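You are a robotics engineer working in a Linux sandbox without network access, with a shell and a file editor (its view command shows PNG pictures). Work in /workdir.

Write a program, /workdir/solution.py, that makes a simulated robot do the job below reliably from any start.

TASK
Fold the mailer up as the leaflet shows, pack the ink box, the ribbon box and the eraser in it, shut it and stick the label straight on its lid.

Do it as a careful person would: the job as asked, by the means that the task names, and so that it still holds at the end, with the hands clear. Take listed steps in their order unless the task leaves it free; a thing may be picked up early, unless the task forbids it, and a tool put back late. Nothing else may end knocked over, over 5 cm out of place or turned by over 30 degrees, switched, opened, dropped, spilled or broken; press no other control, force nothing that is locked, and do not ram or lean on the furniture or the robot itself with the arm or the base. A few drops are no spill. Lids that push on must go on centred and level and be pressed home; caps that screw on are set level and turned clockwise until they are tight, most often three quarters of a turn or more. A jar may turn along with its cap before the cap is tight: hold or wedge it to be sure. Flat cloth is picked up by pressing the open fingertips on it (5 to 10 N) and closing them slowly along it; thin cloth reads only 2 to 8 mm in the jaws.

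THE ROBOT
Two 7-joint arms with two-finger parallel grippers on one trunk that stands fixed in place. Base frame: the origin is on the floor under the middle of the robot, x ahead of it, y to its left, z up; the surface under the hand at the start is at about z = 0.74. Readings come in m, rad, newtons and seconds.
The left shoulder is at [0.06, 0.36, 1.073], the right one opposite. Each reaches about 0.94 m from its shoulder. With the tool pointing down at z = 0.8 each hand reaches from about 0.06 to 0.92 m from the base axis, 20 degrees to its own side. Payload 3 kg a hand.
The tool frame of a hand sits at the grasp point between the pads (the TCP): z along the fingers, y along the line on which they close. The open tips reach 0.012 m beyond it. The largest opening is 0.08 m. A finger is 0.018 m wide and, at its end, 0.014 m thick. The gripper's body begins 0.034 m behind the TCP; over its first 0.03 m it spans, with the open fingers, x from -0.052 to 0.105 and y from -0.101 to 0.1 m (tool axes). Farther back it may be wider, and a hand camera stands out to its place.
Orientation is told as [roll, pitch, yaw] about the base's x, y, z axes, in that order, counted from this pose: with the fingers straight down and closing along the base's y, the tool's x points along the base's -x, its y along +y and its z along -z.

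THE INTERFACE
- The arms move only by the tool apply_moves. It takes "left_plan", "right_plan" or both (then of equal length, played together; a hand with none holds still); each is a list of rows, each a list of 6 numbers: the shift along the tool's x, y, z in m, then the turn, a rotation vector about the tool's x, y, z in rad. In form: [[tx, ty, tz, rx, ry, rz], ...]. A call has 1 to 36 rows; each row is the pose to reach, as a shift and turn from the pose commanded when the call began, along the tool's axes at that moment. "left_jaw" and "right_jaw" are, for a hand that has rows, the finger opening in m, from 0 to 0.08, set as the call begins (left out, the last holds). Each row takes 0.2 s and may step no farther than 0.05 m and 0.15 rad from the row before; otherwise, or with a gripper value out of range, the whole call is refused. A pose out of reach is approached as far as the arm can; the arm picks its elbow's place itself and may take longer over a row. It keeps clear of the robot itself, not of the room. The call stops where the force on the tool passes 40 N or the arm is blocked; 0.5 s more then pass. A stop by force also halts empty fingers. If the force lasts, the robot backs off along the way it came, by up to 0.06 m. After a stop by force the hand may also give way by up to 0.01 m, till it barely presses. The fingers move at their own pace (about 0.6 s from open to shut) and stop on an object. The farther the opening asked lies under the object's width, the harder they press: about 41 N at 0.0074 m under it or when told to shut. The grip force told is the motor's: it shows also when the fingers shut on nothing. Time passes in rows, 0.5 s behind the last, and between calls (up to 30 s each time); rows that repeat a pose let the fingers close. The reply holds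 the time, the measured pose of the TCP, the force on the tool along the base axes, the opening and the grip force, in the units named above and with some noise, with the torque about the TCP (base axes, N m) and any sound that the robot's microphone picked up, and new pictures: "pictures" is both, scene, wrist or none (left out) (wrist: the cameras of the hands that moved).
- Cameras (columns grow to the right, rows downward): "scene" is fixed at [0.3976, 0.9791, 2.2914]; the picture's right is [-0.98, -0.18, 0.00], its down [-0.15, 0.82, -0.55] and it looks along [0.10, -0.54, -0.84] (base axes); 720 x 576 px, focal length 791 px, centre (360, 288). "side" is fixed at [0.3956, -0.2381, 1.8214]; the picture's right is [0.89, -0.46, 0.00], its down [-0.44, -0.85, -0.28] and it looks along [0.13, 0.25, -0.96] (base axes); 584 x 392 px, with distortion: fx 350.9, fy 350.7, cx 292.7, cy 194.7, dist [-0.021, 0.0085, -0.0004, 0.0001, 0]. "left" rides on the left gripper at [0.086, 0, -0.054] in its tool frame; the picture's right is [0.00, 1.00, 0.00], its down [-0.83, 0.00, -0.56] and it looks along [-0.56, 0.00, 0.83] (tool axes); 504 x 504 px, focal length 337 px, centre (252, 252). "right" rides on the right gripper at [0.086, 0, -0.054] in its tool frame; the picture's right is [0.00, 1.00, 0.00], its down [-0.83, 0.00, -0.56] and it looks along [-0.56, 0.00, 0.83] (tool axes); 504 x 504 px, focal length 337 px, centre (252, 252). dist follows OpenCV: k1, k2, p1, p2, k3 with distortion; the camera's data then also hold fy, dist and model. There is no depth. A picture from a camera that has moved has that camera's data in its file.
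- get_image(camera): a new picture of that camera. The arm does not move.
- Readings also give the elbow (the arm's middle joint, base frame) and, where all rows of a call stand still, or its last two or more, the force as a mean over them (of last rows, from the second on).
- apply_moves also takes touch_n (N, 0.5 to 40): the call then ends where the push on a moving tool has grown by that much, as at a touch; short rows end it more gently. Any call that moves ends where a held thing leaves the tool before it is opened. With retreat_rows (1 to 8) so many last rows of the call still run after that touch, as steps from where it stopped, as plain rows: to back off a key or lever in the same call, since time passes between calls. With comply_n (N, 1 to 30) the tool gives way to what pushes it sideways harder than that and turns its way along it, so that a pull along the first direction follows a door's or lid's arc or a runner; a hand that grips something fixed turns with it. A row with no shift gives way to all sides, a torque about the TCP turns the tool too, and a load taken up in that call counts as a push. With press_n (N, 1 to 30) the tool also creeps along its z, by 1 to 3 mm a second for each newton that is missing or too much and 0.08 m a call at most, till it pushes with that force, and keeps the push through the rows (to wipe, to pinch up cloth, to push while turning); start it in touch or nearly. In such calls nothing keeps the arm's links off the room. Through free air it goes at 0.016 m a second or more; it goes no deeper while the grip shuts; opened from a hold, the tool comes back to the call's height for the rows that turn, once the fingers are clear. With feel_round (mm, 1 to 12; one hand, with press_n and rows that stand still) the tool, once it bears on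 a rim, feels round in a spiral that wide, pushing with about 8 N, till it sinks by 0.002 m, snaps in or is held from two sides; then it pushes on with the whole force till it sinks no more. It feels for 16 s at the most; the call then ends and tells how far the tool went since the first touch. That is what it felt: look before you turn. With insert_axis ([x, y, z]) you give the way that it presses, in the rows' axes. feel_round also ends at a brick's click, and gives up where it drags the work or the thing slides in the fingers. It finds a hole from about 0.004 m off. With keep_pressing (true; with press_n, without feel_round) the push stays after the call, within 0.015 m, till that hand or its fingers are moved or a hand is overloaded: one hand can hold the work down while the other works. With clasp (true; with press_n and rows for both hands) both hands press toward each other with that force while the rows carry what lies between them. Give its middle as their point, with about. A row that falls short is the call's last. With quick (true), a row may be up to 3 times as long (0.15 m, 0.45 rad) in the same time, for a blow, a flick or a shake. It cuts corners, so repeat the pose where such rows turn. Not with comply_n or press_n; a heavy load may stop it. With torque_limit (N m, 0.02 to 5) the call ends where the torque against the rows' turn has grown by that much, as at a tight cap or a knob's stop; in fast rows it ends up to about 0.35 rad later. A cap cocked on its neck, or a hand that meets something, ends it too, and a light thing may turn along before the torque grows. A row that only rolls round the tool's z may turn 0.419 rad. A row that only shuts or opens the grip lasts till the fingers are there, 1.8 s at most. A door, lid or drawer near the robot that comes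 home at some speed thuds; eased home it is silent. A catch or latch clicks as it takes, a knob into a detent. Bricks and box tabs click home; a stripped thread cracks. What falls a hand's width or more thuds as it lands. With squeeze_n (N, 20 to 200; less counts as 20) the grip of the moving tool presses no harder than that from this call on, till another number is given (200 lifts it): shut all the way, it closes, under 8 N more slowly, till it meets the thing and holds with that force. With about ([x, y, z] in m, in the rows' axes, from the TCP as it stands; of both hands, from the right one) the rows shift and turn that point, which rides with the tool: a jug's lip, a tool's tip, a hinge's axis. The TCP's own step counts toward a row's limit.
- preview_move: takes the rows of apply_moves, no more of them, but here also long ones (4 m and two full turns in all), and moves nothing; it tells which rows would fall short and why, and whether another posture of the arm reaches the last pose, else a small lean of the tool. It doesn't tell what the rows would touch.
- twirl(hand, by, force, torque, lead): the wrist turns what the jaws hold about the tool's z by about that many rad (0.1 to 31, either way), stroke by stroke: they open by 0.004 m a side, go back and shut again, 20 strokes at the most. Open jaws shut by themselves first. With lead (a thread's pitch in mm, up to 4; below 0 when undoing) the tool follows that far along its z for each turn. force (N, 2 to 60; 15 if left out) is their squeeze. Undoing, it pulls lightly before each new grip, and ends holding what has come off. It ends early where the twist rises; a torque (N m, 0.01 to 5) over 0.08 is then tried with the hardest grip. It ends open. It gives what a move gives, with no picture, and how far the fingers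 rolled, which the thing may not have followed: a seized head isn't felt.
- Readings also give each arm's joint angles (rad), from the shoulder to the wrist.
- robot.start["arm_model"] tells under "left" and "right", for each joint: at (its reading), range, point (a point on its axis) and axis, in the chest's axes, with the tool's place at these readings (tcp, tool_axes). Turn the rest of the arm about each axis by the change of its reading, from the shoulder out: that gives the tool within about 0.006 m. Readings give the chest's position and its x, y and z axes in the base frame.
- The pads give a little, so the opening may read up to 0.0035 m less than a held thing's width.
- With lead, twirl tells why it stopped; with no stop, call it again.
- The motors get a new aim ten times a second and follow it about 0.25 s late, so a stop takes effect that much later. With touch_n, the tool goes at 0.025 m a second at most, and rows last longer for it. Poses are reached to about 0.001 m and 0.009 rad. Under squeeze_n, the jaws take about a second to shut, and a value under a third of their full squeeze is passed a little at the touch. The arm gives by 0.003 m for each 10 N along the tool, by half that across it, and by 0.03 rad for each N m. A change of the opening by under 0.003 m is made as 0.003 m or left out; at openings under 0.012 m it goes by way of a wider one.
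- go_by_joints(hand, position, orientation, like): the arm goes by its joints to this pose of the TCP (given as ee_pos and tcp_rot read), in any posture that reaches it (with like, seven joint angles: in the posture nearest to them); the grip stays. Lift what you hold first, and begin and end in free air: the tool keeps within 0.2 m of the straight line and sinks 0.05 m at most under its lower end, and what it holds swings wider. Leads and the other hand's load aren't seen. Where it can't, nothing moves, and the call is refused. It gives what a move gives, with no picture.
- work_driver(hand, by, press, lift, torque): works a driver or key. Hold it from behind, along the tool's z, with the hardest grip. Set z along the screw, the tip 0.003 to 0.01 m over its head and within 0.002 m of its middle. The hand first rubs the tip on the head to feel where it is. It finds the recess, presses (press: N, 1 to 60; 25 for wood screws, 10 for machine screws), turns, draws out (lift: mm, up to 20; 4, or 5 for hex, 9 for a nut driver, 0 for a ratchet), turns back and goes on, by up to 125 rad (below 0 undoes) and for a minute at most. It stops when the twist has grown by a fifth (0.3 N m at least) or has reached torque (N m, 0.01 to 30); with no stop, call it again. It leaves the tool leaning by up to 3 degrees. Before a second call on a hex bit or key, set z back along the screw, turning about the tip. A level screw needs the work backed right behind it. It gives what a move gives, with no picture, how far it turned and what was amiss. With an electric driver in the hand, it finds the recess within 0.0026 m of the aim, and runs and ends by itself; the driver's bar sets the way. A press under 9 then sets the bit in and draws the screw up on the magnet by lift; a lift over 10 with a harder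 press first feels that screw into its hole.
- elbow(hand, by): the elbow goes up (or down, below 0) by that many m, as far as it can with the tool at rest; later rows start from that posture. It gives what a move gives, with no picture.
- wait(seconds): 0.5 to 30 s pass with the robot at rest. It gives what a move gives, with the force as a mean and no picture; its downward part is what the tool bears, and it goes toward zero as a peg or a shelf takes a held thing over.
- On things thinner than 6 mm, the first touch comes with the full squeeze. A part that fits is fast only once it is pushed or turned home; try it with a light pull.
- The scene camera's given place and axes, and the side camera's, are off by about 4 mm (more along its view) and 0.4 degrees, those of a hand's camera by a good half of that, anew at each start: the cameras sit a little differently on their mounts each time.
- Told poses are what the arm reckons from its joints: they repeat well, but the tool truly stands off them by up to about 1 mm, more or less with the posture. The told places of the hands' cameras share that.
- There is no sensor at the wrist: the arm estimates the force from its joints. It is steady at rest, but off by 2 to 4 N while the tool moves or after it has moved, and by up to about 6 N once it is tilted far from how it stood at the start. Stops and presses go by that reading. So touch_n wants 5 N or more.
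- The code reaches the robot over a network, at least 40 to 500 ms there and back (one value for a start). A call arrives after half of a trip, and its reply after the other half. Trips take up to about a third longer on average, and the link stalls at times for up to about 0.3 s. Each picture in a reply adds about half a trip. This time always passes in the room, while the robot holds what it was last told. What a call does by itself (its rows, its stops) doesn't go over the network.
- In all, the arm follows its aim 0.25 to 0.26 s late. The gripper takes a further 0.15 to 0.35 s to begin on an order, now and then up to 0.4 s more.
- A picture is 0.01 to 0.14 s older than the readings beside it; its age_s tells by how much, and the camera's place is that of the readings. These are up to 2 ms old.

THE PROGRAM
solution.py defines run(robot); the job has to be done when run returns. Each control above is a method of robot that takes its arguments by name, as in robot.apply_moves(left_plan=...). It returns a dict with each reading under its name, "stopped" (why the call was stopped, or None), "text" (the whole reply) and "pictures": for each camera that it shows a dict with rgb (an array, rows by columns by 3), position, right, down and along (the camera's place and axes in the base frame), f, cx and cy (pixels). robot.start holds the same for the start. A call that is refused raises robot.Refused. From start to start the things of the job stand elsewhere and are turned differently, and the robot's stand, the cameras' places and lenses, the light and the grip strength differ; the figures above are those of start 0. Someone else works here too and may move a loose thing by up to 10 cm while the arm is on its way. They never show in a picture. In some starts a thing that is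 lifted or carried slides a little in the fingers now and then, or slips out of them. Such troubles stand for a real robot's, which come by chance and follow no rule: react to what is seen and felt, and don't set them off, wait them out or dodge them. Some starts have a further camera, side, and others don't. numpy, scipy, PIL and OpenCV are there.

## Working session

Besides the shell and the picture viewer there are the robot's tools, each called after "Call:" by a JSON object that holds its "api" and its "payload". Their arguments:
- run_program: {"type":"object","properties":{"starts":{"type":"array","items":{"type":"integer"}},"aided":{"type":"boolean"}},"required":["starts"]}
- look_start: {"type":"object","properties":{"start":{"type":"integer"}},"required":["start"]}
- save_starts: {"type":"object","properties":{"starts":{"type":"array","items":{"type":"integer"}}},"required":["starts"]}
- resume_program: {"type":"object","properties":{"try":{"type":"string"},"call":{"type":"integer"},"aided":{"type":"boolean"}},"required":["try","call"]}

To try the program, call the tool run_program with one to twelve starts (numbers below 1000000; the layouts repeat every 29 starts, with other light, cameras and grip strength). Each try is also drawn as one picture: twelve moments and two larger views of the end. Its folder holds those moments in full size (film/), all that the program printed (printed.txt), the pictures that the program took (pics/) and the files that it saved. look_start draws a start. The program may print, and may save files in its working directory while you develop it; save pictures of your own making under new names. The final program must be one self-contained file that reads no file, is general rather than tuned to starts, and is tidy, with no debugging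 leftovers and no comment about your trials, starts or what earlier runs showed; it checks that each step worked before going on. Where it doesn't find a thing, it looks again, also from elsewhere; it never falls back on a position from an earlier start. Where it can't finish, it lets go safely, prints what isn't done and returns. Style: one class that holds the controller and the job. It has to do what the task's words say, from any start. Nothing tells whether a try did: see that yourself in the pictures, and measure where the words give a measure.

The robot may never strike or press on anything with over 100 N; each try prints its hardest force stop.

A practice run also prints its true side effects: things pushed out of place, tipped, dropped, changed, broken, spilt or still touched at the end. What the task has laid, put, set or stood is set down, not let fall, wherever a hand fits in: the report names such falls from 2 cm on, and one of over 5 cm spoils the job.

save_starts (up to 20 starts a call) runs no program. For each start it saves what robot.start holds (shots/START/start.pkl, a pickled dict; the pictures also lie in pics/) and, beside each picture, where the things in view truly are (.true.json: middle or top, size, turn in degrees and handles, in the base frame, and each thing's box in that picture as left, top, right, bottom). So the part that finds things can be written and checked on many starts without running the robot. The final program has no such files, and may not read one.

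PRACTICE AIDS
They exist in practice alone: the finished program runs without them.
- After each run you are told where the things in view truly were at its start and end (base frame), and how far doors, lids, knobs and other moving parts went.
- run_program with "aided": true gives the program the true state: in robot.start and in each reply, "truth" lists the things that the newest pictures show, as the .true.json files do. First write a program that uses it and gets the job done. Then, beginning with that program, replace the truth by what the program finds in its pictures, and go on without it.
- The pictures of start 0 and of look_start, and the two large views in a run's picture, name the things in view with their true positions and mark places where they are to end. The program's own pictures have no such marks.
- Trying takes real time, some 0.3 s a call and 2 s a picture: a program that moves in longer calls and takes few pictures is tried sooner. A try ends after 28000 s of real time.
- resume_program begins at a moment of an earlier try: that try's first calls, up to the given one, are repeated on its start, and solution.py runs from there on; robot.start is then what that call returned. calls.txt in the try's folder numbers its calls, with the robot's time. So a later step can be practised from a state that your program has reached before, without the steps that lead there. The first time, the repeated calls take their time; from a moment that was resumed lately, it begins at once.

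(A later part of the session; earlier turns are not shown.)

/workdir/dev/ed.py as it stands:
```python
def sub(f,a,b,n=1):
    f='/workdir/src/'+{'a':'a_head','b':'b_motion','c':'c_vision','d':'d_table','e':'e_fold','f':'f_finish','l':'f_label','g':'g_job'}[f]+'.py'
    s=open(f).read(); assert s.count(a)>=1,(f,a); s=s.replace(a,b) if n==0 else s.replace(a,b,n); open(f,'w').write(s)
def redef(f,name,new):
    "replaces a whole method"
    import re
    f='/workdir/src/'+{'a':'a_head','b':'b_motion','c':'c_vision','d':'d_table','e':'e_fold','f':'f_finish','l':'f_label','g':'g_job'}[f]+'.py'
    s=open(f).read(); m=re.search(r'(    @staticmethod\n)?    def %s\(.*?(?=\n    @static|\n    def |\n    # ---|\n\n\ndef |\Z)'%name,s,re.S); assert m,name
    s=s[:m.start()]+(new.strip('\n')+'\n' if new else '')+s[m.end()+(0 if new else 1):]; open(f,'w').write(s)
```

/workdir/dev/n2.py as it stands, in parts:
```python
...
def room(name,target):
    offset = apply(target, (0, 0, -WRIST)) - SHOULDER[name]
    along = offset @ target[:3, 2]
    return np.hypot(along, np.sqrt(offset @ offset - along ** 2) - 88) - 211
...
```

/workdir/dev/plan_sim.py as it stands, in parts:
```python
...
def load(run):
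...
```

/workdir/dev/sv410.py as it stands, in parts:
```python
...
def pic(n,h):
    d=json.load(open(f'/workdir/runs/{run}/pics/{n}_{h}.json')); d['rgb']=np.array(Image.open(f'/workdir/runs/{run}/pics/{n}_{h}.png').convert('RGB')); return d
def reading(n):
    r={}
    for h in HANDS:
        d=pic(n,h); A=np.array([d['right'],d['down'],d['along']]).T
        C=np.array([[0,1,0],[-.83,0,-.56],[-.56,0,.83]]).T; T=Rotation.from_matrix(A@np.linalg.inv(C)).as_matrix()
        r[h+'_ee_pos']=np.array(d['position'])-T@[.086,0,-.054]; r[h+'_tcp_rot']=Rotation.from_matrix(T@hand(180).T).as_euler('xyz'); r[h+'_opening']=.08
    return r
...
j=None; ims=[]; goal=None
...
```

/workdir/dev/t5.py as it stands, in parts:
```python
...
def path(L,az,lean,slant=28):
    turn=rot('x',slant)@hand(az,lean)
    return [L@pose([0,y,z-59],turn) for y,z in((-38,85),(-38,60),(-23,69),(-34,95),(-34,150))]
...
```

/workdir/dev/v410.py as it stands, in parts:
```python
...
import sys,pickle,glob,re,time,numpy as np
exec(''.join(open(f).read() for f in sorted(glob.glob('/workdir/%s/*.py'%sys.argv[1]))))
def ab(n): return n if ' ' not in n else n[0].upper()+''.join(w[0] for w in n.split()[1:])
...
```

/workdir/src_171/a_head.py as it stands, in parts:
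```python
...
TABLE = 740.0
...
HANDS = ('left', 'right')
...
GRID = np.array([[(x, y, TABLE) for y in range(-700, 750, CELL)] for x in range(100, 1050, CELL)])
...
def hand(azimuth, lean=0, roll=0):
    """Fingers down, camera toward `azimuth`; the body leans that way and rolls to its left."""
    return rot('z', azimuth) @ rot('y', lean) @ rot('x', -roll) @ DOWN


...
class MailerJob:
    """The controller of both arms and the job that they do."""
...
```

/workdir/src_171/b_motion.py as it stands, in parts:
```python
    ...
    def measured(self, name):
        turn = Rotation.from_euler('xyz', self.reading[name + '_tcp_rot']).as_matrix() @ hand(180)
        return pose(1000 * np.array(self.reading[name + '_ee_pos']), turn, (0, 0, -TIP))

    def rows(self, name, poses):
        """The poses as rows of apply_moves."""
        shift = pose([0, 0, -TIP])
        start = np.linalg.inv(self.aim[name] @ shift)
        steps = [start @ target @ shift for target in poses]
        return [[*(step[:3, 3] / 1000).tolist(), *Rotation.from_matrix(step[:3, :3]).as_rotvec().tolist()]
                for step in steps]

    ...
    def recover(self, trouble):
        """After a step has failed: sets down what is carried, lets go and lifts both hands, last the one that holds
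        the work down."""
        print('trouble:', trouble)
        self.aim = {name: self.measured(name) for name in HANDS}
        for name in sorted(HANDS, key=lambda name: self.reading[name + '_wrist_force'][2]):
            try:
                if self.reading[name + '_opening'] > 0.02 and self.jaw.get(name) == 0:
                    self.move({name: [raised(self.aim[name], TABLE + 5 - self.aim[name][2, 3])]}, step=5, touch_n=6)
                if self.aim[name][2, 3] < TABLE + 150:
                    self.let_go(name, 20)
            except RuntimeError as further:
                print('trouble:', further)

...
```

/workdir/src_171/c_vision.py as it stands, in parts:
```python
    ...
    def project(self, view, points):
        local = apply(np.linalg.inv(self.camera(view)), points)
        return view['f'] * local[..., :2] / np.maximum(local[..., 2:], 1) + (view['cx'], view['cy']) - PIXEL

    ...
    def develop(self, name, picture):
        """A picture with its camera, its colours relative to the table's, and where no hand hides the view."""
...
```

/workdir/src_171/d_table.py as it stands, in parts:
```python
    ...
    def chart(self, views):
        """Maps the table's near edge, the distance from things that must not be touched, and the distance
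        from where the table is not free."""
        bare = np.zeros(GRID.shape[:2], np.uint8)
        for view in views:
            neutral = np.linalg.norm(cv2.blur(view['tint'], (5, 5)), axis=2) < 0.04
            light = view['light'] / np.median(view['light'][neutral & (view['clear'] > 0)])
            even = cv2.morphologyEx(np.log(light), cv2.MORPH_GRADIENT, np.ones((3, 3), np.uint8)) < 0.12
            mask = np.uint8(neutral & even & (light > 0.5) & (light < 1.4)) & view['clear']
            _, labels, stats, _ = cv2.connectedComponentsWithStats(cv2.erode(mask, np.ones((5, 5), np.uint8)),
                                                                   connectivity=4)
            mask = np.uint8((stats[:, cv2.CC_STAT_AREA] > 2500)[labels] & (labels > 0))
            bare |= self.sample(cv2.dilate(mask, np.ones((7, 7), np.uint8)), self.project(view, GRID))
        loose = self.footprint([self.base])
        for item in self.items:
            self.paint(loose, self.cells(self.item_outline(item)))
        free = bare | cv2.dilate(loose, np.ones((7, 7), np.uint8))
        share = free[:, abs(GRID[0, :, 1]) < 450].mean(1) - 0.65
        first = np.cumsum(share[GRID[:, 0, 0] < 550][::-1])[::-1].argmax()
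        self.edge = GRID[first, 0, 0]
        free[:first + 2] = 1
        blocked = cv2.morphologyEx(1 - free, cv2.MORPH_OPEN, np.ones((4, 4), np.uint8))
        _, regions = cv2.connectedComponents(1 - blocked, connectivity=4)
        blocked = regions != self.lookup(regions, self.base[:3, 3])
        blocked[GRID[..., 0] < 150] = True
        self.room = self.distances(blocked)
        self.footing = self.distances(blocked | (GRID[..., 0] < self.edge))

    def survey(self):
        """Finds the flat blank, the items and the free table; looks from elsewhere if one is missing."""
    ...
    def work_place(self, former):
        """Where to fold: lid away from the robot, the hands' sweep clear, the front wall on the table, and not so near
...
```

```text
truly, at the start (base frame, m): mailer middle [0.679, 0.073, 0.741], turned 75.0 degrees; ink box middle [0.432, 0.384, 0.749], turned -138.0 degrees; mailer inside top [0.676, 0.074, 0.743], turned 75.0 degrees; ribbon box middle [0.682, 0.363, 0.748], turned 106.0 degrees; eraser middle [0.42, -0.148, 0.748], turned -71.0 degrees; label middle [0.51, -0.316, 0.799], turned -57.0 degrees; mailer left inner wall middle [0.63, -0.105, 0.741], turned to -0.0 degrees (shut 90.0, open 0.0); label feeder middle [0.541, -0.296, 0.775], turned -57.0 degrees; mailer left wall top middle [0.638, -0.075, 0.741], turned to -0.0 degrees (shut 90.0, open 0.0); mailer left back ear middle [0.574, -0.014, 0.741], turned to 0.0 degrees (shut 90.0, open 0.0); mailer left outer wall middle [0.647, -0.045, 0.741], turned to -0.0 degrees (shut 90.0, open 0.0); mailer left lid wing middle [0.499, 0.016, 0.741], turned to 0.0 degrees (shut 90.0, open 0.0); mailer right lid wing middle [0.554, 0.214, 0.741], turned to 0.0 degrees (shut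 90.0, open 0.0); mailer left front ear middle [0.725, -0.056, 0.741], turned to -0.0 degrees (shut 90.0, open 0.0); mailer tuck flap middle [0.455, 0.135, 0.741], turned to -0.0 degrees (shut 90.0, open 0.0); mailer lid middle [0.527, 0.115, 0.741], turned to -0.0 degrees (shut 90.0, open 0.0)
truly, at the end (base frame, m): mailer middle [0.503, 0.092, 0.741], turned -88.0 degrees; ink box middle [0.505, 0.133, 0.752], turned -177.0 degrees; mailer inside top [0.507, 0.092, 0.743], turned -88.0 degrees; ribbon box middle [0.506, 0.05, 0.751], turned -179.0 degrees; eraser middle [0.51, 0.089, 0.751], turned -177.0 degrees; label middle [0.507, 0.072, 0.798], turned -87.0 degrees; label feeder middle [0.541, -0.296, 0.775], turned -57.0 degrees; mailer left wall top middle [0.499, 0.182, 0.799], turned to 88.1 degrees (shut 90.0, open 0.0); mailer left outer wall middle [0.499, 0.186, 0.77], turned to 89.5 degrees (shut 90.0, open 0.0); mailer left front ear middle [0.47, 0.181, 0.769], turned to 89.4 degrees (shut 90.0, open 0.0); mailer left inner wall middle [0.5, 0.178, 0.771], turned to 91.2 degrees (shut 90.0, open 0.0); mailer left back ear middle [0.528, 0.183, 0.768], turned to 89.4 degrees (shut 90.0, open 0.0); mailer left lid wing middle [0.501, 0.169, 0.776], turned to 103.2 degrees (shut 90.0, open 0.0)
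truly, parts that move: mailer left inner wall turns from 90 (shut) to 0 (open) degrees: -0 at the start, -0 to 154.4 on the way, 91.2 at the end; mailer left wall top turns from 90 (shut) to 0 (open) degrees: -0 at the start, -0.4 to 90.1 on the way, 88.1 at the end; mailer left back ear turns from 90 (shut) to 0 (open) degrees: 0 at the start, -1.1 to 147 on the way, 89.4 at the end; mailer left outer wall turns from 90 (shut) to 0 (open) degrees: -0 at the start, -0 to 90.4 on the way, 89.5 at the end; mailer left lid wing turns from 90 (shut) to 0 (open) degrees: 0 at the start, 0 to 172 on the way, 103.2 at the end; mailer right lid wing turns from 90 (shut) to 0 (open) degrees: 0 at the start, -0.1 to 172 on the way, 102.5 at the end; mailer left front ear turns from 90 (shut) to 0 (open) degrees: -0 at the start, -34.8 to 146 on the way, 89.4 at the end; mailer tuck flap turns from 90 (shut) to 0 (open) degrees: -0 at the start, -2.5 to 113 on the way, 88 at the end
trouble: the eraser has slipped out
done

start 428: the program ran to its end; ended at 1275 s after 567 calls; force stops 0; side effects: none; picture: runs/171_start428/film.png
truly, at the start (base frame, m): mailer middle [0.475, -0.057, 0.741], turned -82.0 degrees; ink box middle [0.33, 0.28, 0.749], turned 89.0 degrees; mailer inside top [0.479, -0.056, 0.743], turned -82.0 degrees; ribbon box middle [0.523, 0.218, 0.748], turned -14.0 degrees; eraser middle [0.287, -0.267, 0.748], turned -151.0 degrees; label middle [0.377, -0.411, 0.799], turned -88.0 degrees; mailer left inner wall middle [0.45, 0.126, 0.741], turned to -0.0 degrees (shut 90.0, open 0.0); mailer left back ear middle [0.538, 0.065, 0.741], turned to 0.0 degrees (shut 90.0, open 0.0); mailer left wall top middle [0.455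, 0.095, 0.741], turned to -0.0 degrees (shut 90.0, open 0.0); mailer left lid wing middle [0.619, 0.066, 0.741], turned to 0.0 degrees (shut 90.0, open 0.0); mailer left outer wall middle [0.459, 0.064, 0.741], turned to -0.0 degrees (shut 90.0, open 0.0); mailer right inner wall middle [0.5, -0.24, 0.741], turned to -0.0 degrees (shut 90.0, open 0.0); mailer right wall top middle [0.496, -0.209, 0.741], turned to -0.0 degrees (shut 90.0, open 0.0); mailer right back ear middle [0.568, -0.158, 0.741], turned to 0.0 degrees (shut 90.0, open 0.0); mailer left front ear middle [0.382, 0.044, 0.741], turned to -0.0 degrees (shut 90.0, open 0.0); mailer right outer wall middle [0.492, -0.178, 0.741], turned to -0.0 degrees (shut 90.0, open 0.0)
truly, at the end (base frame, m): mailer middle [0.444, 0.041, 0.741], turned -85.0 degrees; ink box middle [0.444, 0.081, 0.752], turned -174.0 degrees; mailer inside top [0.448, 0.041, 0.743], turned -85.0 degrees; ribbon box middle [0.451, -0.001, 0.751], turned 5.0 degrees; eraser middle [0.451, 0.04, 0.751], turned -175.0 degrees; label middle [0.444, 0.02, 0.798], turned -85.0 degrees; label feeder middle [0.415, -0.41, 0.775], turned -88.0 degrees; mailer left wall top middle [0.436, 0.131, 0.799], turned to 87.7 degrees (shut 90.0, open 0.0); mailer left back ear middle [0.464, 0.133, 0.768], turned to 89.4 degrees (shut 90.0, open 0.0); mailer left outer wall middle [0.435, 0.134, 0.77], turned to 89.5 degrees (shut 90.0, open 0.0); mailer left inner wall middle [0.436, 0.127, 0.771], turned to 91.6 degrees (shut 90.0, open 0.0); mailer left lid wing middle [0.438, 0.118, 0.776], turned to 103.2 degrees (shut 90.0, open 0.0); mailer left front ear middle [0.406, 0.128, 0.769], turned to 89.4 degrees (shut 90.0, open 0.0); mailer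 right wall top middle [0.452, -0.049, 0.799], turned to 86.8 degrees (shut 90.0, open 0.0); mailer right outer wall middle [0.452, -0.052, 0.77], turned to 89.5 degrees (shut 90.0, open 0.0); mailer right front ear middle [0.423, -0.051, 0.769], turned to 89.4 degrees (shut 90.0, open 0.0)
truly, parts that move: mailer left inner wall turns from 90 (shut) to 0 (open) degrees: -0 at the start, -0 to 154.4 on the way, 91.6 at the end; mailer left back ear turns from 90 (shut) to 0 (open) degrees: 0 at the start, -1.2 to 143.8 on the way, 89.4 at the end; mailer left wall top turns from 90 (shut) to 0 (open) degrees: -0 at the start, -0.5 to 90 on the way, 87.7 at the end; mailer left lid wing turns from 90 (shut) to 0 (open) degrees: 0 at the start, 0 to 172 on the way, 103.2 at the end; mailer left outer wall turns from 90 (shut) to 0 (open) degrees: -0 at the start, -0.1 to 90.5 on the way, 89.5 at the end; mailer right inner wall turns from 90 (shut) to 0 (open) degrees: -0 at the start, -0.1 to 154.5 on the way, 92.5 at the end; mailer right wall top turns from 90 (shut) to 0 (open) degrees: -0 at the start, -0.6 to 89.9 on the way, 86.8 at the end; mailer right back ear turns from 90 (shut) to 0 (open) degrees: 0 at the start, -1.2 to 145.4 on the way, 89.4 at the end
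done

start 430: the program ran to its end; ended at 1272 s after 586 calls; force stops 0; side effects: none; picture: runs/171_start430/film.png
truly, at the start (base frame, m): mailer middle [0.348, -0.107, 0.741], turned -74.0 degrees; ink box middle [0.369, 0.189, 0.749], turned 75.0 degrees; mailer inside top [0.352, -0.106, 0.743], turned -74.0 degrees; ribbon box middle [0.52, 0.143, 0.748], turned 113.0 degrees; eraser middle [0.239, -0.312, 0.748], turned 71.0 degrees; label middle [0.518, -0.308, 0.799], turned -70.0 degrees; mailer left lid wing middle [0.472, 0.036, 0.741], turned to 0.0 degrees (shut 90.0, open 0.0); mailer left back ear middle [0.392, 0.023, 0.741], turned to 0.0 degrees (shut 90.0, open 0.0); mailer lid middle [0.501, -0.063, 0.741], turned to -0.0 degrees (shut 90.0, open 0.0); mailer tuck flap middle [0.572, -0.042, 0.741], turned to -0.0 degrees (shut 90.0, open 0.0); mailer back wall middle [0.425, -0.084, 0.741], turned to -0.0 degrees (shut 90.0, open 0.0); mailer left outer wall middle [0.314, 0.01, 0.741], turned to -0.0 degrees (shut 90.0, open 0.0); mailer left wall top middle [0.305, 0.041, 0.741], turned to -0.0 degrees (shut 90.0, open 0.0); mailer left inner wall middle [0.297, 0.071, 0.741], turned to -0.0 degrees (shut 90.0, open 0.0); mailer right inner wall middle [0.4, -0.284, 0.741], turned to -0.0 degrees (shut 90.0, open 0.0); mailer right wall top middle [0.391, -0.255, 0.741], turned to -0.0 degrees (shut 90.0, open 0.0)
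truly, at the end (base frame, m): mailer middle [0.384, 0.048, 0.741], turned -85.0 degrees; ink box middle [0.383, 0.088, 0.752], turned -175.0 degrees; mailer inside top [0.388, 0.048, 0.743], turned -85.0 degrees; ribbon box middle [0.386, 0.006, 0.751], turned -176.0 degrees; eraser middle [0.393, 0.046, 0.751], turned 5.0 degrees; label middle [0.387, 0.027, 0.798], turned -85.0 degrees; label feeder middle [0.553, -0.296, 0.775], turned -70.0 degrees; mailer left wall top middle [0.376, 0.137, 0.799], turned to 88.5 degrees (shut 90.0, open 0.0); mailer left back ear middle [0.404, 0.14, 0.768], turned to 89.4 degrees (shut 90.0, open 0.0); mailer left outer wall middle [0.375, 0.141, 0.77], turned to 89.5 degrees (shut 90.0, open 0.0); mailer left inner wall middle [0.376, 0.134, 0.771], turned to 90.8 degrees (shut 90.0, open 0.0); mailer left lid wing middle [0.378, 0.125, 0.776], turned to 103.3 degrees (shut 90.0, open 0.0); mailer left front ear middle [0.346, 0.135, 0.769], turned to 89.4 degrees (shut 90.0, open 0.0); mailer right wall top middle [0.392, -0.042, 0.799], turned to 87.3 degrees (shut 90.0, open 0.0); mailer right outer wall middle [0.393, -0.046, 0.77], turned to 89.5 degrees (shut 90.0, open 0.0); mailer right back ear middle [0.421, -0.039, 0.768], turned to 89.4 degrees (shut 90.0, open 0.0)
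truly, parts that move: mailer left lid wing turns from 90 (shut) to 0 (open) degrees: 0 at the start, 0 to 172 on the way, 103.3 at the end; mailer left back ear turns from 90 (shut) to 0 (open) degrees: 0 at the start, 0 to 149.2 on the way, 89.4 at the end; mailer lid turns from 90 (shut) to 0 (open) degrees: -0 at the start, -58.2 to 91.5 on the way, 91.5 at the end; mailer tuck flap turns from 90 (shut) to 0 (open) degrees: -0 at the start, -2.6 to 112.4 on the way, 88 at the end; mailer back wall turns from 90 (shut) to 0 (open) degrees: -0 at the start, -0 to 91.2 on the way, 91.2 at the end; mailer left outer wall turns from 90 (shut) to 0 (open) degrees: -0 at the start, -0 to 90.5 on the way, 89.5 at the end; mailer left wall top turns from 90 (shut) to 0 (open) degrees: -0 at the start, -0.5 to 90.5 on the way, 88.5 at the end; mailer left inner wall turns from 90 (shut) to 0 (open) degrees: -0 at the start, -0 to 154.5 on the way, 90.8 at the end
done

start 436: the program ran to its end; ended at 1371 s after 574 calls; force stops 0; side effects: none; picture: runs/171_start436/film.png
truly, at the start (base frame, m): mailer middle [0.391, -0.034, 0.741], turned -96.0 degrees; ink box middle [0.596, 0.282, 0.749], turned -81.0 degrees; mailer inside top [0.395, -0.034, 0.743], turned -96.0 degrees; ribbon box middle [0.394, 0.29, 0.748], turned 144.0 degrees; eraser middle [0.387, -0.313, 0.748], turned 104.0 degrees; label middle [0.531, -0.258, 0.799], turned -121.0 degrees; label feeder middle [0.563, -0.277, 0.775], turned -121.0 degrees; mailer left lid wing middle [0.56, 0.052, 0.741], turned to 0.0 degrees (shut 90.0, open 0.0); mailer left back ear middle [0.481, 0.07, 0.741], turned to 0.0 degrees (shut 90.0, open 0.0); mailer left inner wall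 middle [0.411, 0.15, 0.741], turned to -0.0 degrees (shut 90.0, open 0.0); mailer left wall top middle [0.407, 0.119, 0.741], turned to -0.0 degrees (shut 90.0, open 0.0); mailer right lid wing middle [0.538, -0.153, 0.741], turned to 0.0 degrees (shut 90.0, open 0.0); mailer left outer wall middle [0.404, 0.088, 0.741], turned to -0.0 degrees (shut 90.0, open 0.0); leaflet middle [0.834, 0.062, 0.873], turned -69.0 degrees; mailer lid middle [0.549, -0.051, 0.741], turned to -0.0 degrees (shut 90.0, open 0.0); mailer right back ear middle [0.457, -0.154, 0.741], turned to 0.0 degrees (shut 90.0, open 0.0)
truly, at the end (base frame, m): mailer middle [0.392, 0.078, 0.741], turned -84.0 degrees; ink box middle [0.391, 0.118, 0.752], turned 6.0 degrees; mailer inside top [0.396, 0.078, 0.743], turned -84.0 degrees; ribbon box middle [0.4, 0.035, 0.751], turned -174.0 degrees; eraser middle [0.397, 0.076, 0.751], turned 5.0 degrees; label middle [0.397, 0.058, 0.798], turned -84.0 degrees; label feeder middle [0.563, -0.277, 0.775], turned -121.0 degrees; mailer left wall top middle [0.383, 0.168, 0.799], turned to 88.1 degrees (shut 90.0, open 0.0); mailer left back ear middle [0.411, 0.17, 0.768], turned to 89.4 degrees (shut 90.0, open 0.0); mailer left outer wall middle [0.383, 0.171, 0.77], turned to 89.5 degrees (shut 90.0, open 0.0); mailer left inner wall middle [0.383, 0.164, 0.771], turned to 91.2 degrees (shut 90.0, open 0.0); mailer left lid wing middle [0.385, 0.155, 0.776], turned to 103.2 degrees (shut 90.0, open 0.0); mailer left front ear middle [0.354, 0.165, 0.769], turned to 89.4 degrees (shut 90.0, open 0.0)
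truly, parts that move: mailer left lid wing turns from 90 (shut) to 0 (open) degrees: 0 at the start, -0.1 to 172 on the way, 103.2 at the end; mailer left back ear turns from 90 (shut) to 0 (open) degrees: 0 at the start, 0 to 144.9 on the way, 89.4 at the end; mailer left inner wall turns from 90 (shut) to 0 (open) degrees: -0 at the start, -0 to 154.4 on the way, 91.2 at the end; mailer left wall top turns from 90 (shut) to 0 (open) degrees: -0 at the start, -0.5 to 90.3 on the way, 88.1 at the end; mailer right lid wing turns from 90 (shut) to 0 (open) degrees: 0 at the start, -0.7 to 172 on the way, 92.4 at the end; mailer left outer wall turns from 90 (shut) to 0 (open) degrees: -0 at the start, -0 to 90.5 on the way, 89.5 at the end; mailer lid turns from 90 (shut) to 0 (open) degrees: -0 at the start, -58.2 to 91.5 on the way, 91.5 at the end; mailer right back ear turns from 90 (shut) to 0 (open) degrees: 0 at the start, 0 to 146.6 on the way, 89.4 at the end
done

start 437: the program ran to its end; ended at 754 s after 347 calls; force stops 0; side effects: none; picture: runs/171_start437/film.png
truly, at the start (base frame, m): mailer middle [0.476, 0.051, 0.741], turned 28.0 degrees; ink box middle [0.423, 0.411, 0.749], turned -11.0 degrees; mailer inside top [0.474, 0.054, 0.743], turned 28.0 degrees; ribbon box middle [0.545, 0.335, 0.748], turned 27.0 degrees; eraser middle [0.308, -0.22, 0.748], turned -180.0 degrees; label middle [0.375, -0.295, 0.799], turned -88.0 degrees; mailer right lid wing middle [0.491, 0.239, 0.741], turned to 0.0 degrees (shut 90.0, open 0.0); mailer right back ear middle [0.537, 0.173, 0.741], turned to 0.0 degrees (shut 90.0, open 0.0); mailer lid middle [0.4, 0.19, 0.741], turned to -0.0 degrees (shut 90.0, open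 0.0); label feeder middle [0.413, -0.294, 0.775], turned -88.0 degrees; mailer tuck flap middle [0.365, 0.256, 0.741], turned to -0.0 degrees (shut 90.0, open 0.0); mailer back wall middle [0.438, 0.121, 0.741], turned to -0.0 degrees (shut 90.0, open 0.0); mailer right outer wall middle [0.583, 0.109, 0.741], turned to -0.0 degrees (shut 90.0, open 0.0); mailer right wall top middle [0.611, 0.124, 0.741], turned to -0.0 degrees (shut 90.0, open 0.0); mailer left front ear middle [0.414, -0.072, 0.741], turned to -0.0 degrees (shut 90.0, open 0.0); mailer right inner wall middle [0.638, 0.139, 0.741], turned to -0.0 degrees (shut 90.0, open 0.0)
truly, at the end (base frame, m): mailer middle [0.384, 0.149, 0.742], turned -90.0 degrees; ink box middle [0.442, 0.479, 0.749], turned -11.0 degrees; mailer inside top [0.388, 0.149, 0.743], turned -90.0 degrees; ribbon box middle [0.581, 0.45, 0.748], turned 27.0 degrees; eraser middle [0.308, -0.22, 0.748], turned -180.0 degrees; label middle [0.375, -0.295, 0.799], turned -88.0 degrees; mailer right front ear middle [0.305, 0.037, 0.741], turned to -0.0 degrees (shut 90.0, open 0.0); mailer left back ear middle [0.463, 0.261, 0.742], turned to 0.1 degrees (shut 90.0, open 0.0); mailer left wall top middle [0.384, 0.303, 0.742], turned to 0.1 degrees (shut 90.0, open 0.0); mailer left inner wall middle [0.384, 0.334, 0.742], turned to -0.0 degrees (shut 90.0, open 0.0); mailer right outer wall middle [0.383, 0.027, 0.741], turned to -0.0 degrees (shut 90.0, open 0.0); mailer left outer wall middle [0.384, 0.271, 0.742], turned to 0.0 degrees (shut 90.0, open 0.0); mailer right wall top middle [0.383, -0.005, 0.742], turned to 0.1 degrees (shut 90.0, open 0.0); mailer right inner wall middle [0.383, -0.036, 0.742], turned to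 0.0 degrees (shut 90.0, open 0.0); mailer left lid wing middle [0.543, 0.251, 0.742], turned to 0.1 degrees (shut 90.0, open 0.0); mailer front wall middle [0.304, 0.149, 0.742], turned to -0.0 degrees (shut 90.0, open 0.0)
truly, parts that move: mailer right lid wing turns from 90 (shut) to 0 (open) degrees: 0 at the start, 0 to 0.1 on the way, 0.1 at the end; mailer right back ear turns from 90 (shut) to 0 (open) degrees: 0 at the start, 0 to 0.4 on the way, 0.4 at the end; mailer lid turns from 90 (shut) to 0 (open) degrees: -0 at the start, -0 to -0 on the way, -0 at the end; mailer tuck flap turns from 90 (shut) to 0 (open) degrees: -0 at the start, -0 to -0 on the way, 0 at the end; mailer back wall turns from 90 (shut) to 0 (open) degrees: -0 at the start, -0 to -0 on the way, 0 at the end; mailer right outer wall turns from 90 (shut) to 0 (open) degrees: -0 at the start, -0 to -0 on the way, -0 at the end; mailer right wall top turns from 90 (shut) to 0 (open) degrees: -0 at the start, -0 to 0.1 on the way, 0.1 at the end; mailer left front ear turns from 90 (shut) to 0 (open) degrees: -0 at the start, -0 to 0.1 on the way, 0.1 at the end
trouble: the blank could not be brought to a clear place
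not done: prepare, raise walls, turn ears in, roll sides, pack items, shut lid, stick label

start 438: the program ran to its end; ended at 1247 s after 544 calls; force stops 0; side effects: none; picture: runs/171_start438/film.png
truly, at the start (base frame, m): mailer middle [0.555, 0.04, 0.741], turned -76.0 degrees; ink box middle [0.466, 0.297, 0.749], turned -122.0 degrees; mailer inside top [0.558, 0.041, 0.743], turned -76.0 degrees; ribbon box middle [0.593, 0.362, 0.748], turned 146.0 degrees; eraser middle [0.466, -0.362, 0.748], turned -115.0 degrees; label middle [0.744, -0.151, 0.799], turned -110.0 degrees; mailer right inner wall middle [0.598, -0.14, 0.741], turned to -0.0 degrees (shut 90.0, open 0.0); mailer right wall top middle [0.591, -0.11, 0.741], turned to -0.0 degrees (shut 90.0, open 0.0); mailer right outer wall middle [0.584, -0.079, 0.741], turned to -0.0 degrees (shut 90.0, open 0.0); mailer right front ear middle [0.505, -0.088, 0.741], turned to -0.0 degrees (shut 90.0, open 0.0); mailer right back ear middle [0.658, -0.051, 0.741], turned to 0.0 degrees (shut 90.0, open 0.0); label feeder middle [0.779, -0.163, 0.775], turned -110.0 degrees; mailer right lid wing middle [0.733, -0.022, 0.741], turned to 0.0 degrees (shut 90.0, open 0.0); mailer front wall middle [0.477, 0.021, 0.741], turned to 0.0 degrees (shut 90.0, open 0.0); mailer back wall middle [0.632, 0.059, 0.741], turned to -0.0 degrees (shut 90.0, open 0.0); mailer left inner wall middle [0.511, 0.219, 0.741], turned to -0.0 degrees (shut 90.0, open 0.0)
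truly, at the end (base frame, m): mailer middle [0.559, 0.164, 0.741], turned -86.0 degrees; ink box middle [0.561, 0.206, 0.752], turned -176.0 degrees; mailer inside top [0.563, 0.165, 0.743], turned -86.0 degrees; ribbon box middle [0.562, 0.122, 0.751], turned -177.0 degrees; eraser middle [0.567, 0.16, 0.751], turned -176.0 degrees; label middle [0.56, 0.144, 0.798], turned -86.0 degrees; mailer left wall top middle [0.553, 0.254, 0.799], turned to 87.3 degrees (shut 90.0, open 0.0); mailer left outer wall middle [0.553, 0.258, 0.77], turned to 89.5 degrees (shut 90.0, open 0.0); mailer left front ear middle [0.523, 0.252, 0.769], turned to 89.4 degrees (shut 90.0, open 0.0); mailer left inner wall middle [0.553, 0.251, 0.771], turned to 92.0 degrees (shut 90.0, open 0.0); mailer left lid wing middle [0.555, 0.241, 0.776], turned to 103.2 degrees (shut 90.0, open 0.0); mailer left back ear middle [0.581, 0.256, 0.768], turned to 89.4 degrees (shut 90.0, open 0.0)
truly, parts that move: mailer right inner wall turns from 90 (shut) to 0 (open) degrees: -0 at the start, -0.1 to 154.5 on the way, 93 at the end; mailer right wall top turns from 90 (shut) to 0 (open) degrees: -0 at the start, -1.5 to 89.4 on the way, 86.3 at the end; mailer right outer wall turns from 90 (shut) to 0 (open) degrees: -0 at the start, -0 to 90.4 on the way, 89.5 at the end; mailer right front ear turns from 90 (shut) to 0 (open) degrees: -0 at the start, -39.3 to 146.3 on the way, 89.4 at the end; mailer right back ear turns from 90 (shut) to 0 (open) degrees: 0 at the start, -0.3 to 144.4 on the way, 89.4 at the end; mailer right lid wing turns from 90 (shut) to 0 (open) degrees: 0 at the start, -0.1 to 172 on the way, 92.7 at the end; mailer front wall turns from 90 (shut) to 0 (open) degrees: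 0 at the start, 0 to 152.1 on the way, 89.3 at the end; mailer back wall turns from 90 (shut) to 0 (open) degrees: -0 at the start, -0 to 91.3 on the way, 91.2 at the end
done
```

```bash
cd /workdir; export OMP_NUM_THREADS=1; python3 - <<'E' > tmp/pairs.txt
import glob,json
ns=[f.split('/')[-1][:3] for f in sorted(glob.glob('runs/171_start437/pics/*_right.json')) if json.load(open(f))['position'][2]>1.22 and not f.endswith('000_right.json')]
print(' '.join(a+','+b for a,b in zip(ns[::2],ns[1::2])))
E
cat tmp/pairs.txt; python3 dev/sv410.py 171_start437 $(cat tmp/pairs.txt) | sed 's/\.0//g; s/\. / /g' | cut -c1-170; python3 -c "
import cv2; a=cv2.imread('tmp/a.png'); cv2.imwrite('tmp/a.png',cv2.resize(a[:855],None,fx=.8,fy=.8))"
```

```text
006,012 052,060 082,089 114,120 153,158 179,185 205,210 229,235 254,260 278,284 303,310 329,334 353,359 377,382
('006', '012') [477  49.] 28 edge 195 goal [385 125 -90.] fresh [385 125 -90.] {'i': [425, 407], 'r': [544, 332], 'e': [309, -216]}
('052', '060') [477  49.] 28 edge 195 goal [385 125 -90.] fresh [385 125 -90.] {'i': [441, 448], 'r': [578, 405], 'e': [310, -216]}
('082', '089') [477  50.] 28 edge 195 goal [385 125 -90.] fresh [385 125 -90.] {'i': [440, 448], 'r': [578, 427], 'e': [310, -216]}
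('114', '120') [415 114.] -16 edge 195 goal [385 125 -90.] fresh [380 150 -90.] {'i': [441, 448], 'r': [580, 426], 'e': [310, -216]}
('153', '158') [415 114.] -16 edge 195 goal [385 125 -90.] fresh [385 135 -90.] {'i': [442, 477], 'r': [581, 448], 'e': [309, -216]}
('179', '185') [386 146.] -81 edge 195 goal [385 125 -90.] fresh [385 145 -90.] {'i': [443, 478], 'r': [582, 447], 'e': [309, -216]}
('205', '210') [385 162.] -90 edge 195 goal [385 125 -90.] fresh [385 145 -90.] {'i': [443, 478], 'r': [582, 448], 'e': [310, -216]}
('229', '235') [384 146.] -90 edge 195 goal [385 125 -90.] fresh [380 140 -90.] {'i': [443, 477], 'r': [583, 447], 'e': [309, -216]}
('254', '260') [386 147.] -90 edge 195 goal [385 125 -90.] fresh [380 140 -90.] {'i': [443, 478], 'r': [582, 448], 'e': [309, -216]}
('278', '284') [385 146.] -90 edge 195 goal [385 125 -90.] fresh [380 140 -90.] {'i': [442, 479], 'r': [582, 448], 'e': [310, -216]}
('303', '310') [386 147.] -90 edge 195 goal [385 125 -90.] fresh [380 140 -90.] {'i': [443, 477], 'r': [581, 448], 'e': [309, -216]}
('329', '334') [386 147.] -90 edge 195 goal [385 125 -90.] fresh [380 140 -90.] {'i': [443, 477], 'r': [581, 448], 'e': [310, -216]}
('353', '359') [386 147.] -91 edge 195 goal [385 125 -90.] fresh [385 145 -90.] {'i': [443, 478], 'r': [581, 448], 'e': [309, -216]}
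('377', '382') [385 146.] -90 edge 195 goal [385 125 -90.] fresh [385 140 -90.] {'i': [443, 478], 'r': [583, 447], 'e': [309, -216]}
```

View /workdir/tmp/a.png

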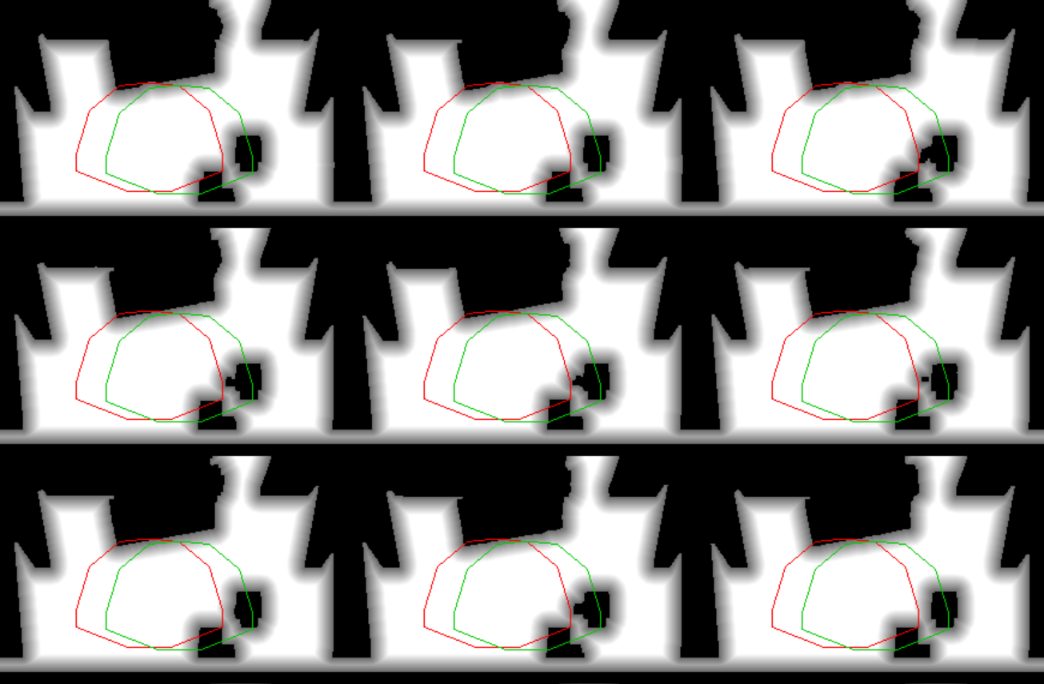

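```bash
cd /workdir; python3 - <<'E'
import cv2,numpy as np
P='runs/171_start437/pics/'
cv2.imwrite('tmp/a.png',np.hstack([cv2.imread(P+n) for n in('229_left.png','229_right.png','235_right.png')]))
E
```

```text
(no output)
```

View /workdir/tmp/a.png

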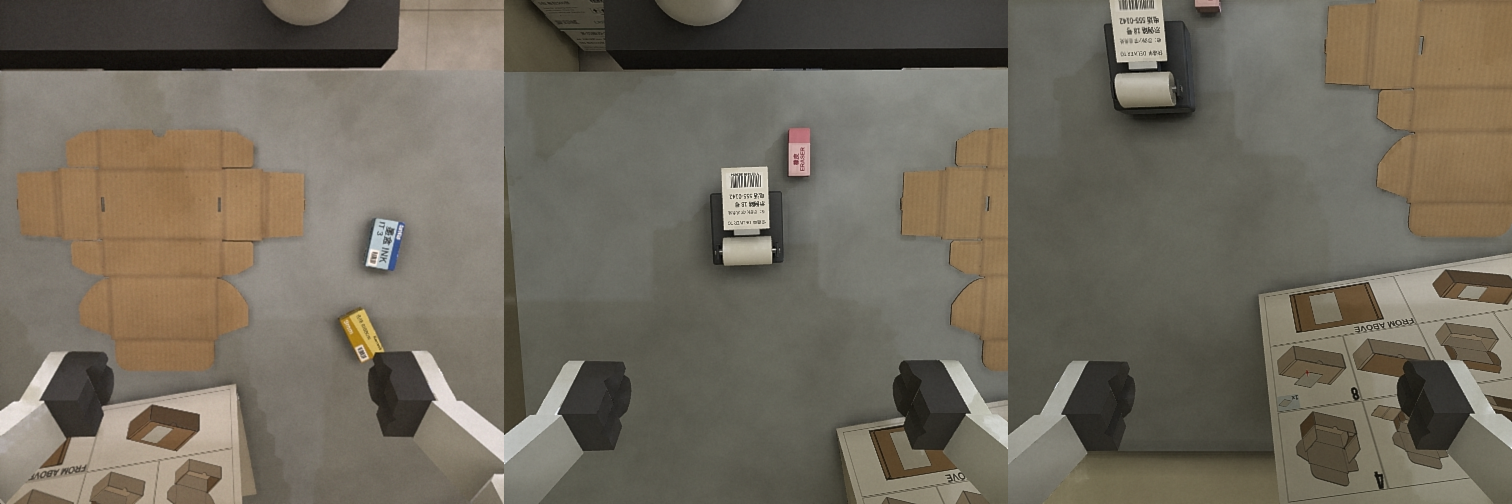

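```bash
cd /workdir; export OMP_NUM_THREADS=1; sed '/^class R: pass/,$d' dev/sv410.py > dev/svlib.py; cat > dev/sv2.py <<'E'
exec(open('/workdir/dev/svlib.py').read())
class R: pass
r=R(); r.start=reading('006'); j=MailerJob(r); j.mark=lambda *a:None
ims=[]
for n,h in (('006','left'),('006','right'),('229','right'),('235','right')):
    j.reading=reading(n); view=j.develop(h,pic(n,h))
    t=np.linalg.norm(cv2.blur(view['tint'], (5, 5)), axis=2); neutral=t<.04
    light = view['light'] / np.median(view['light'][neutral & (view['clear'] > 0)])
    for p in ((250,-90),(280,-100),(230,-60),(600,-250)):
        u,v=j.project(view,np.array([*p,TABLE])).astype(int)
        if 0<u<504 and 0<v<504: print(n,h,p,'tint',cv2.blur(view['tint'],(5,5))[v,u].round(3),'light %.2f'%light[v,u])
E
python3 dev/sv2.py 171_start437; grep -n "self.room\|self.footing" src/*.py | wc -l
```

```text
006 left (230, -60) tint [-0.017  0.004] light 1.02
006 right (250, -90) tint [-0.038  0.02 ] light 1.33
006 right (280, -100) tint [-0.038  0.023] light 1.31
006 right (230, -60) tint [-0.038  0.021] light 1.39
006 right (600, -250) tint [-0.    -0.007] light 1.00
229 right (250, -90) tint [-0.039  0.023] light 1.31
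229 right (280, -100) tint [-0.038  0.025] light 1.28
229 right (230, -60) tint [-0.038  0.028] light 1.38
229 right (600, -250) tint [-0.002 -0.001] light 1.00
235 right (600, -250) tint [-0.002 -0.006] light 1.03
15
```

```bash
cd /workdir/dev; cat > e1.py <<'E'
from ed import *
sub('d','''            neutral = np.linalg.norm(cv2.blur(view['tint'], (5, 5)), axis=2) < 0.04
            light = view['light'] / np.median(view['light'][neutral & (view['clear'] > 0)])
''','''            tint = np.linalg.norm(cv2.blur(view['tint'], (5, 5)), axis=2)
            light = view['light'] / np.median(view['light'][(tint < 0.04) & (view['clear'] > 0)])
''')
sub('d','''            mask = np.uint8(neutral & even & (light > 0.5) & (light < 1.4)) & view['clear']
            _, labels, stats, _ = cv2.connectedComponentsWithStats(cv2.erode(mask, np.ones((5, 5), np.uint8)),
                                                                   connectivity=4)
            mask = np.uint8((stats[:, cv2.CC_STAT_AREA] > 2500)[labels] & (labels > 0))
''','''            mask = np.uint8(even & (tint < 0.06) & (light > 0.5) & (light < 1.7)) & view['clear']
            _, labels = cv2.connectedComponents(cv2.erode(mask, np.ones((5, 5), np.uint8)), connectivity=4)
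            surely_table = np.bincount(labels.ravel(), ((tint < 0.04) & (light < 1.4)).ravel())
            mask = np.uint8((surely_table > 2500)[labels] & (labels > 0))
''')
E
python3 e1.py; cd ..; cat > dev/sv3.py <<'E'
import sys,json,glob,os,pickle,numpy as np
from PIL import Image
def load(d):
    G={}; exec(''.join(open(f).read() for f in sorted(glob.glob('/workdir/%s/*.py'%d))),G); return G
OLD=load('src_171'); NEW=load('src'); globals().update({k:v for k,v in NEW.items() if not k.startswith('__')}); cv2.setNumThreads(1)
def pic(run,n,h):
    d=json.load(open(f'/workdir/runs/{run}/pics/{n}_{h}.json')); d['rgb']=np.array(Image.open(f'/workdir/runs/{run}/pics/{n}_{h}.png').convert('RGB')); return d
def reading(run,n):
    r={}
    for h in HANDS:
        d=pic(run,n,h); A=np.array([d['right'],d['down'],d['along']]).T
        C=np.array([[0,1,0],[-.83,0,-.56],[-.56,0,.83]]).T; T=Rotation.from_matrix(A@np.linalg.inv(C)).as_matrix()
        r[h+'_ee_pos']=np.array(d['position'])-T@[.086,0,-.054]; r[h+'_tcp_rot']=Rotation.from_matrix(T@hand(180).T).as_euler('xyz'); r[h+'_opening']=.08
    return r
class R: pass
def one(run):
    ns=[f.split('/')[-1][:3] for f in sorted(glob.glob(f'/workdir/runs/{run}/pics/0[01]*_right.json'))][1:3]
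    try:
        r=R(); r.start=reading(run,ns[0]); j=MailerJob(r); j.mark=lambda *a:None; V=[]
        for n in ns: j.reading=reading(run,n); V+=[j.develop(h,pic(run,n,h)) for h in HANDS]
        j.overview=lambda s:V; j.survey()
    except Exception as e: return run,repr(e)
    new=(j.room.copy(),j.edge,j.work_place(None)); OLD['MailerJob'].chart(j,V); old=(j.room.copy(),j.edge,j.work_place(None))
    return run,(old,new)
runs=[os.path.basename(d) for p in('149','158','165','166','171') for d in sorted(glob.glob(f'/workdir/runs/{p}_start*'))]
from multiprocessing import Pool
with Pool(2) as p: res=p.map(one,runs)
pickle.dump(res,open('/workdir/tmp/sv3.pkl','wb'))
roi=(GRID[...,0]<850)&(abs(GRID[...,1])<520); rows=[]
for run,x in res:
    if isinstance(x,str): print(run,x); continue
    o,n=x; d=((o[0]<0)!=(n[0]<0))&roi; rows.append((d.sum(),run,o,n))
    if o[1]!=n[1] or abs(o[2]-n[2]).max()>10: print(run,int(run.split('start')[1])%29,d.sum(),'edge',o[1],n[1],o[2][:2],n[2][:2])
rows.sort(key=lambda r:-r[0]); print(len(rows),[r[0].item() for r in rows]); ims=[]
for _,run,o,n in rows[:16]:
    im=np.dstack([(o[0]>=0)&(n[0]>=0),o[0]>=0,n[0]>=0]).astype(np.uint8)[::-1,::-1]*255; im=np.ascontiguousarray(im); cv2.putText(im,run,(2,12),0,.4,(255,120,0)); ims.append(im)
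cv2.imwrite('/workdir/tmp/a.png',np.vstack([np.hstack(ims[i:i+4]) for i in range(0,16,4)]))
E
export OMP_NUM_THREADS=1; time python3 dev/sv3.py
```

```text
149_start381 4 412 edge 245.0 245.0 [375. -10.] [400.  20.]
149_start383 6 103 edge 340.0 310.0 [475. 135.] [460.  50.]
149_start385 8 0 edge 295.0 290.0 [445.  90.] [445.  90.]
158_start392 15 0 edge 345.0 340.0 [485.  20.] [480.  20.]
158_start397 20 0 edge 345.0 340.0 [485.  75.] [480.  75.]
165_start402 25 0 edge 295.0 290.0 [470.  20.] [470.  20.]
165_start404 27 99 edge 195.0 190.0 [375. 110.] [375. 110.]
166_start417 11 0 edge 345.0 335.0 [485.  20.] [475.  20.]
171_start437 2 627 edge 195.0 195.0 [385. 125.] [360.  80.]
60 [627, 421, 412, 383, 263, 103, 99, 69, 51, 41, 28, 17, 14, 13, 12, 12, 11, 7, 7, 7, 6, 6, 6, 6, 5, 5, 5, 5, 4, 4, 4, 4, 4, 2, 2, 2, 1, 1, 1, 0, 0, 0, 0, 0, 0, 0, 0, 0, 0, 0, 0, 0, 0, 0, 0, 0, 0, 0, 0, 0]
real	0m35.501s
user	1m5.209s
sys	0m1.698s
```

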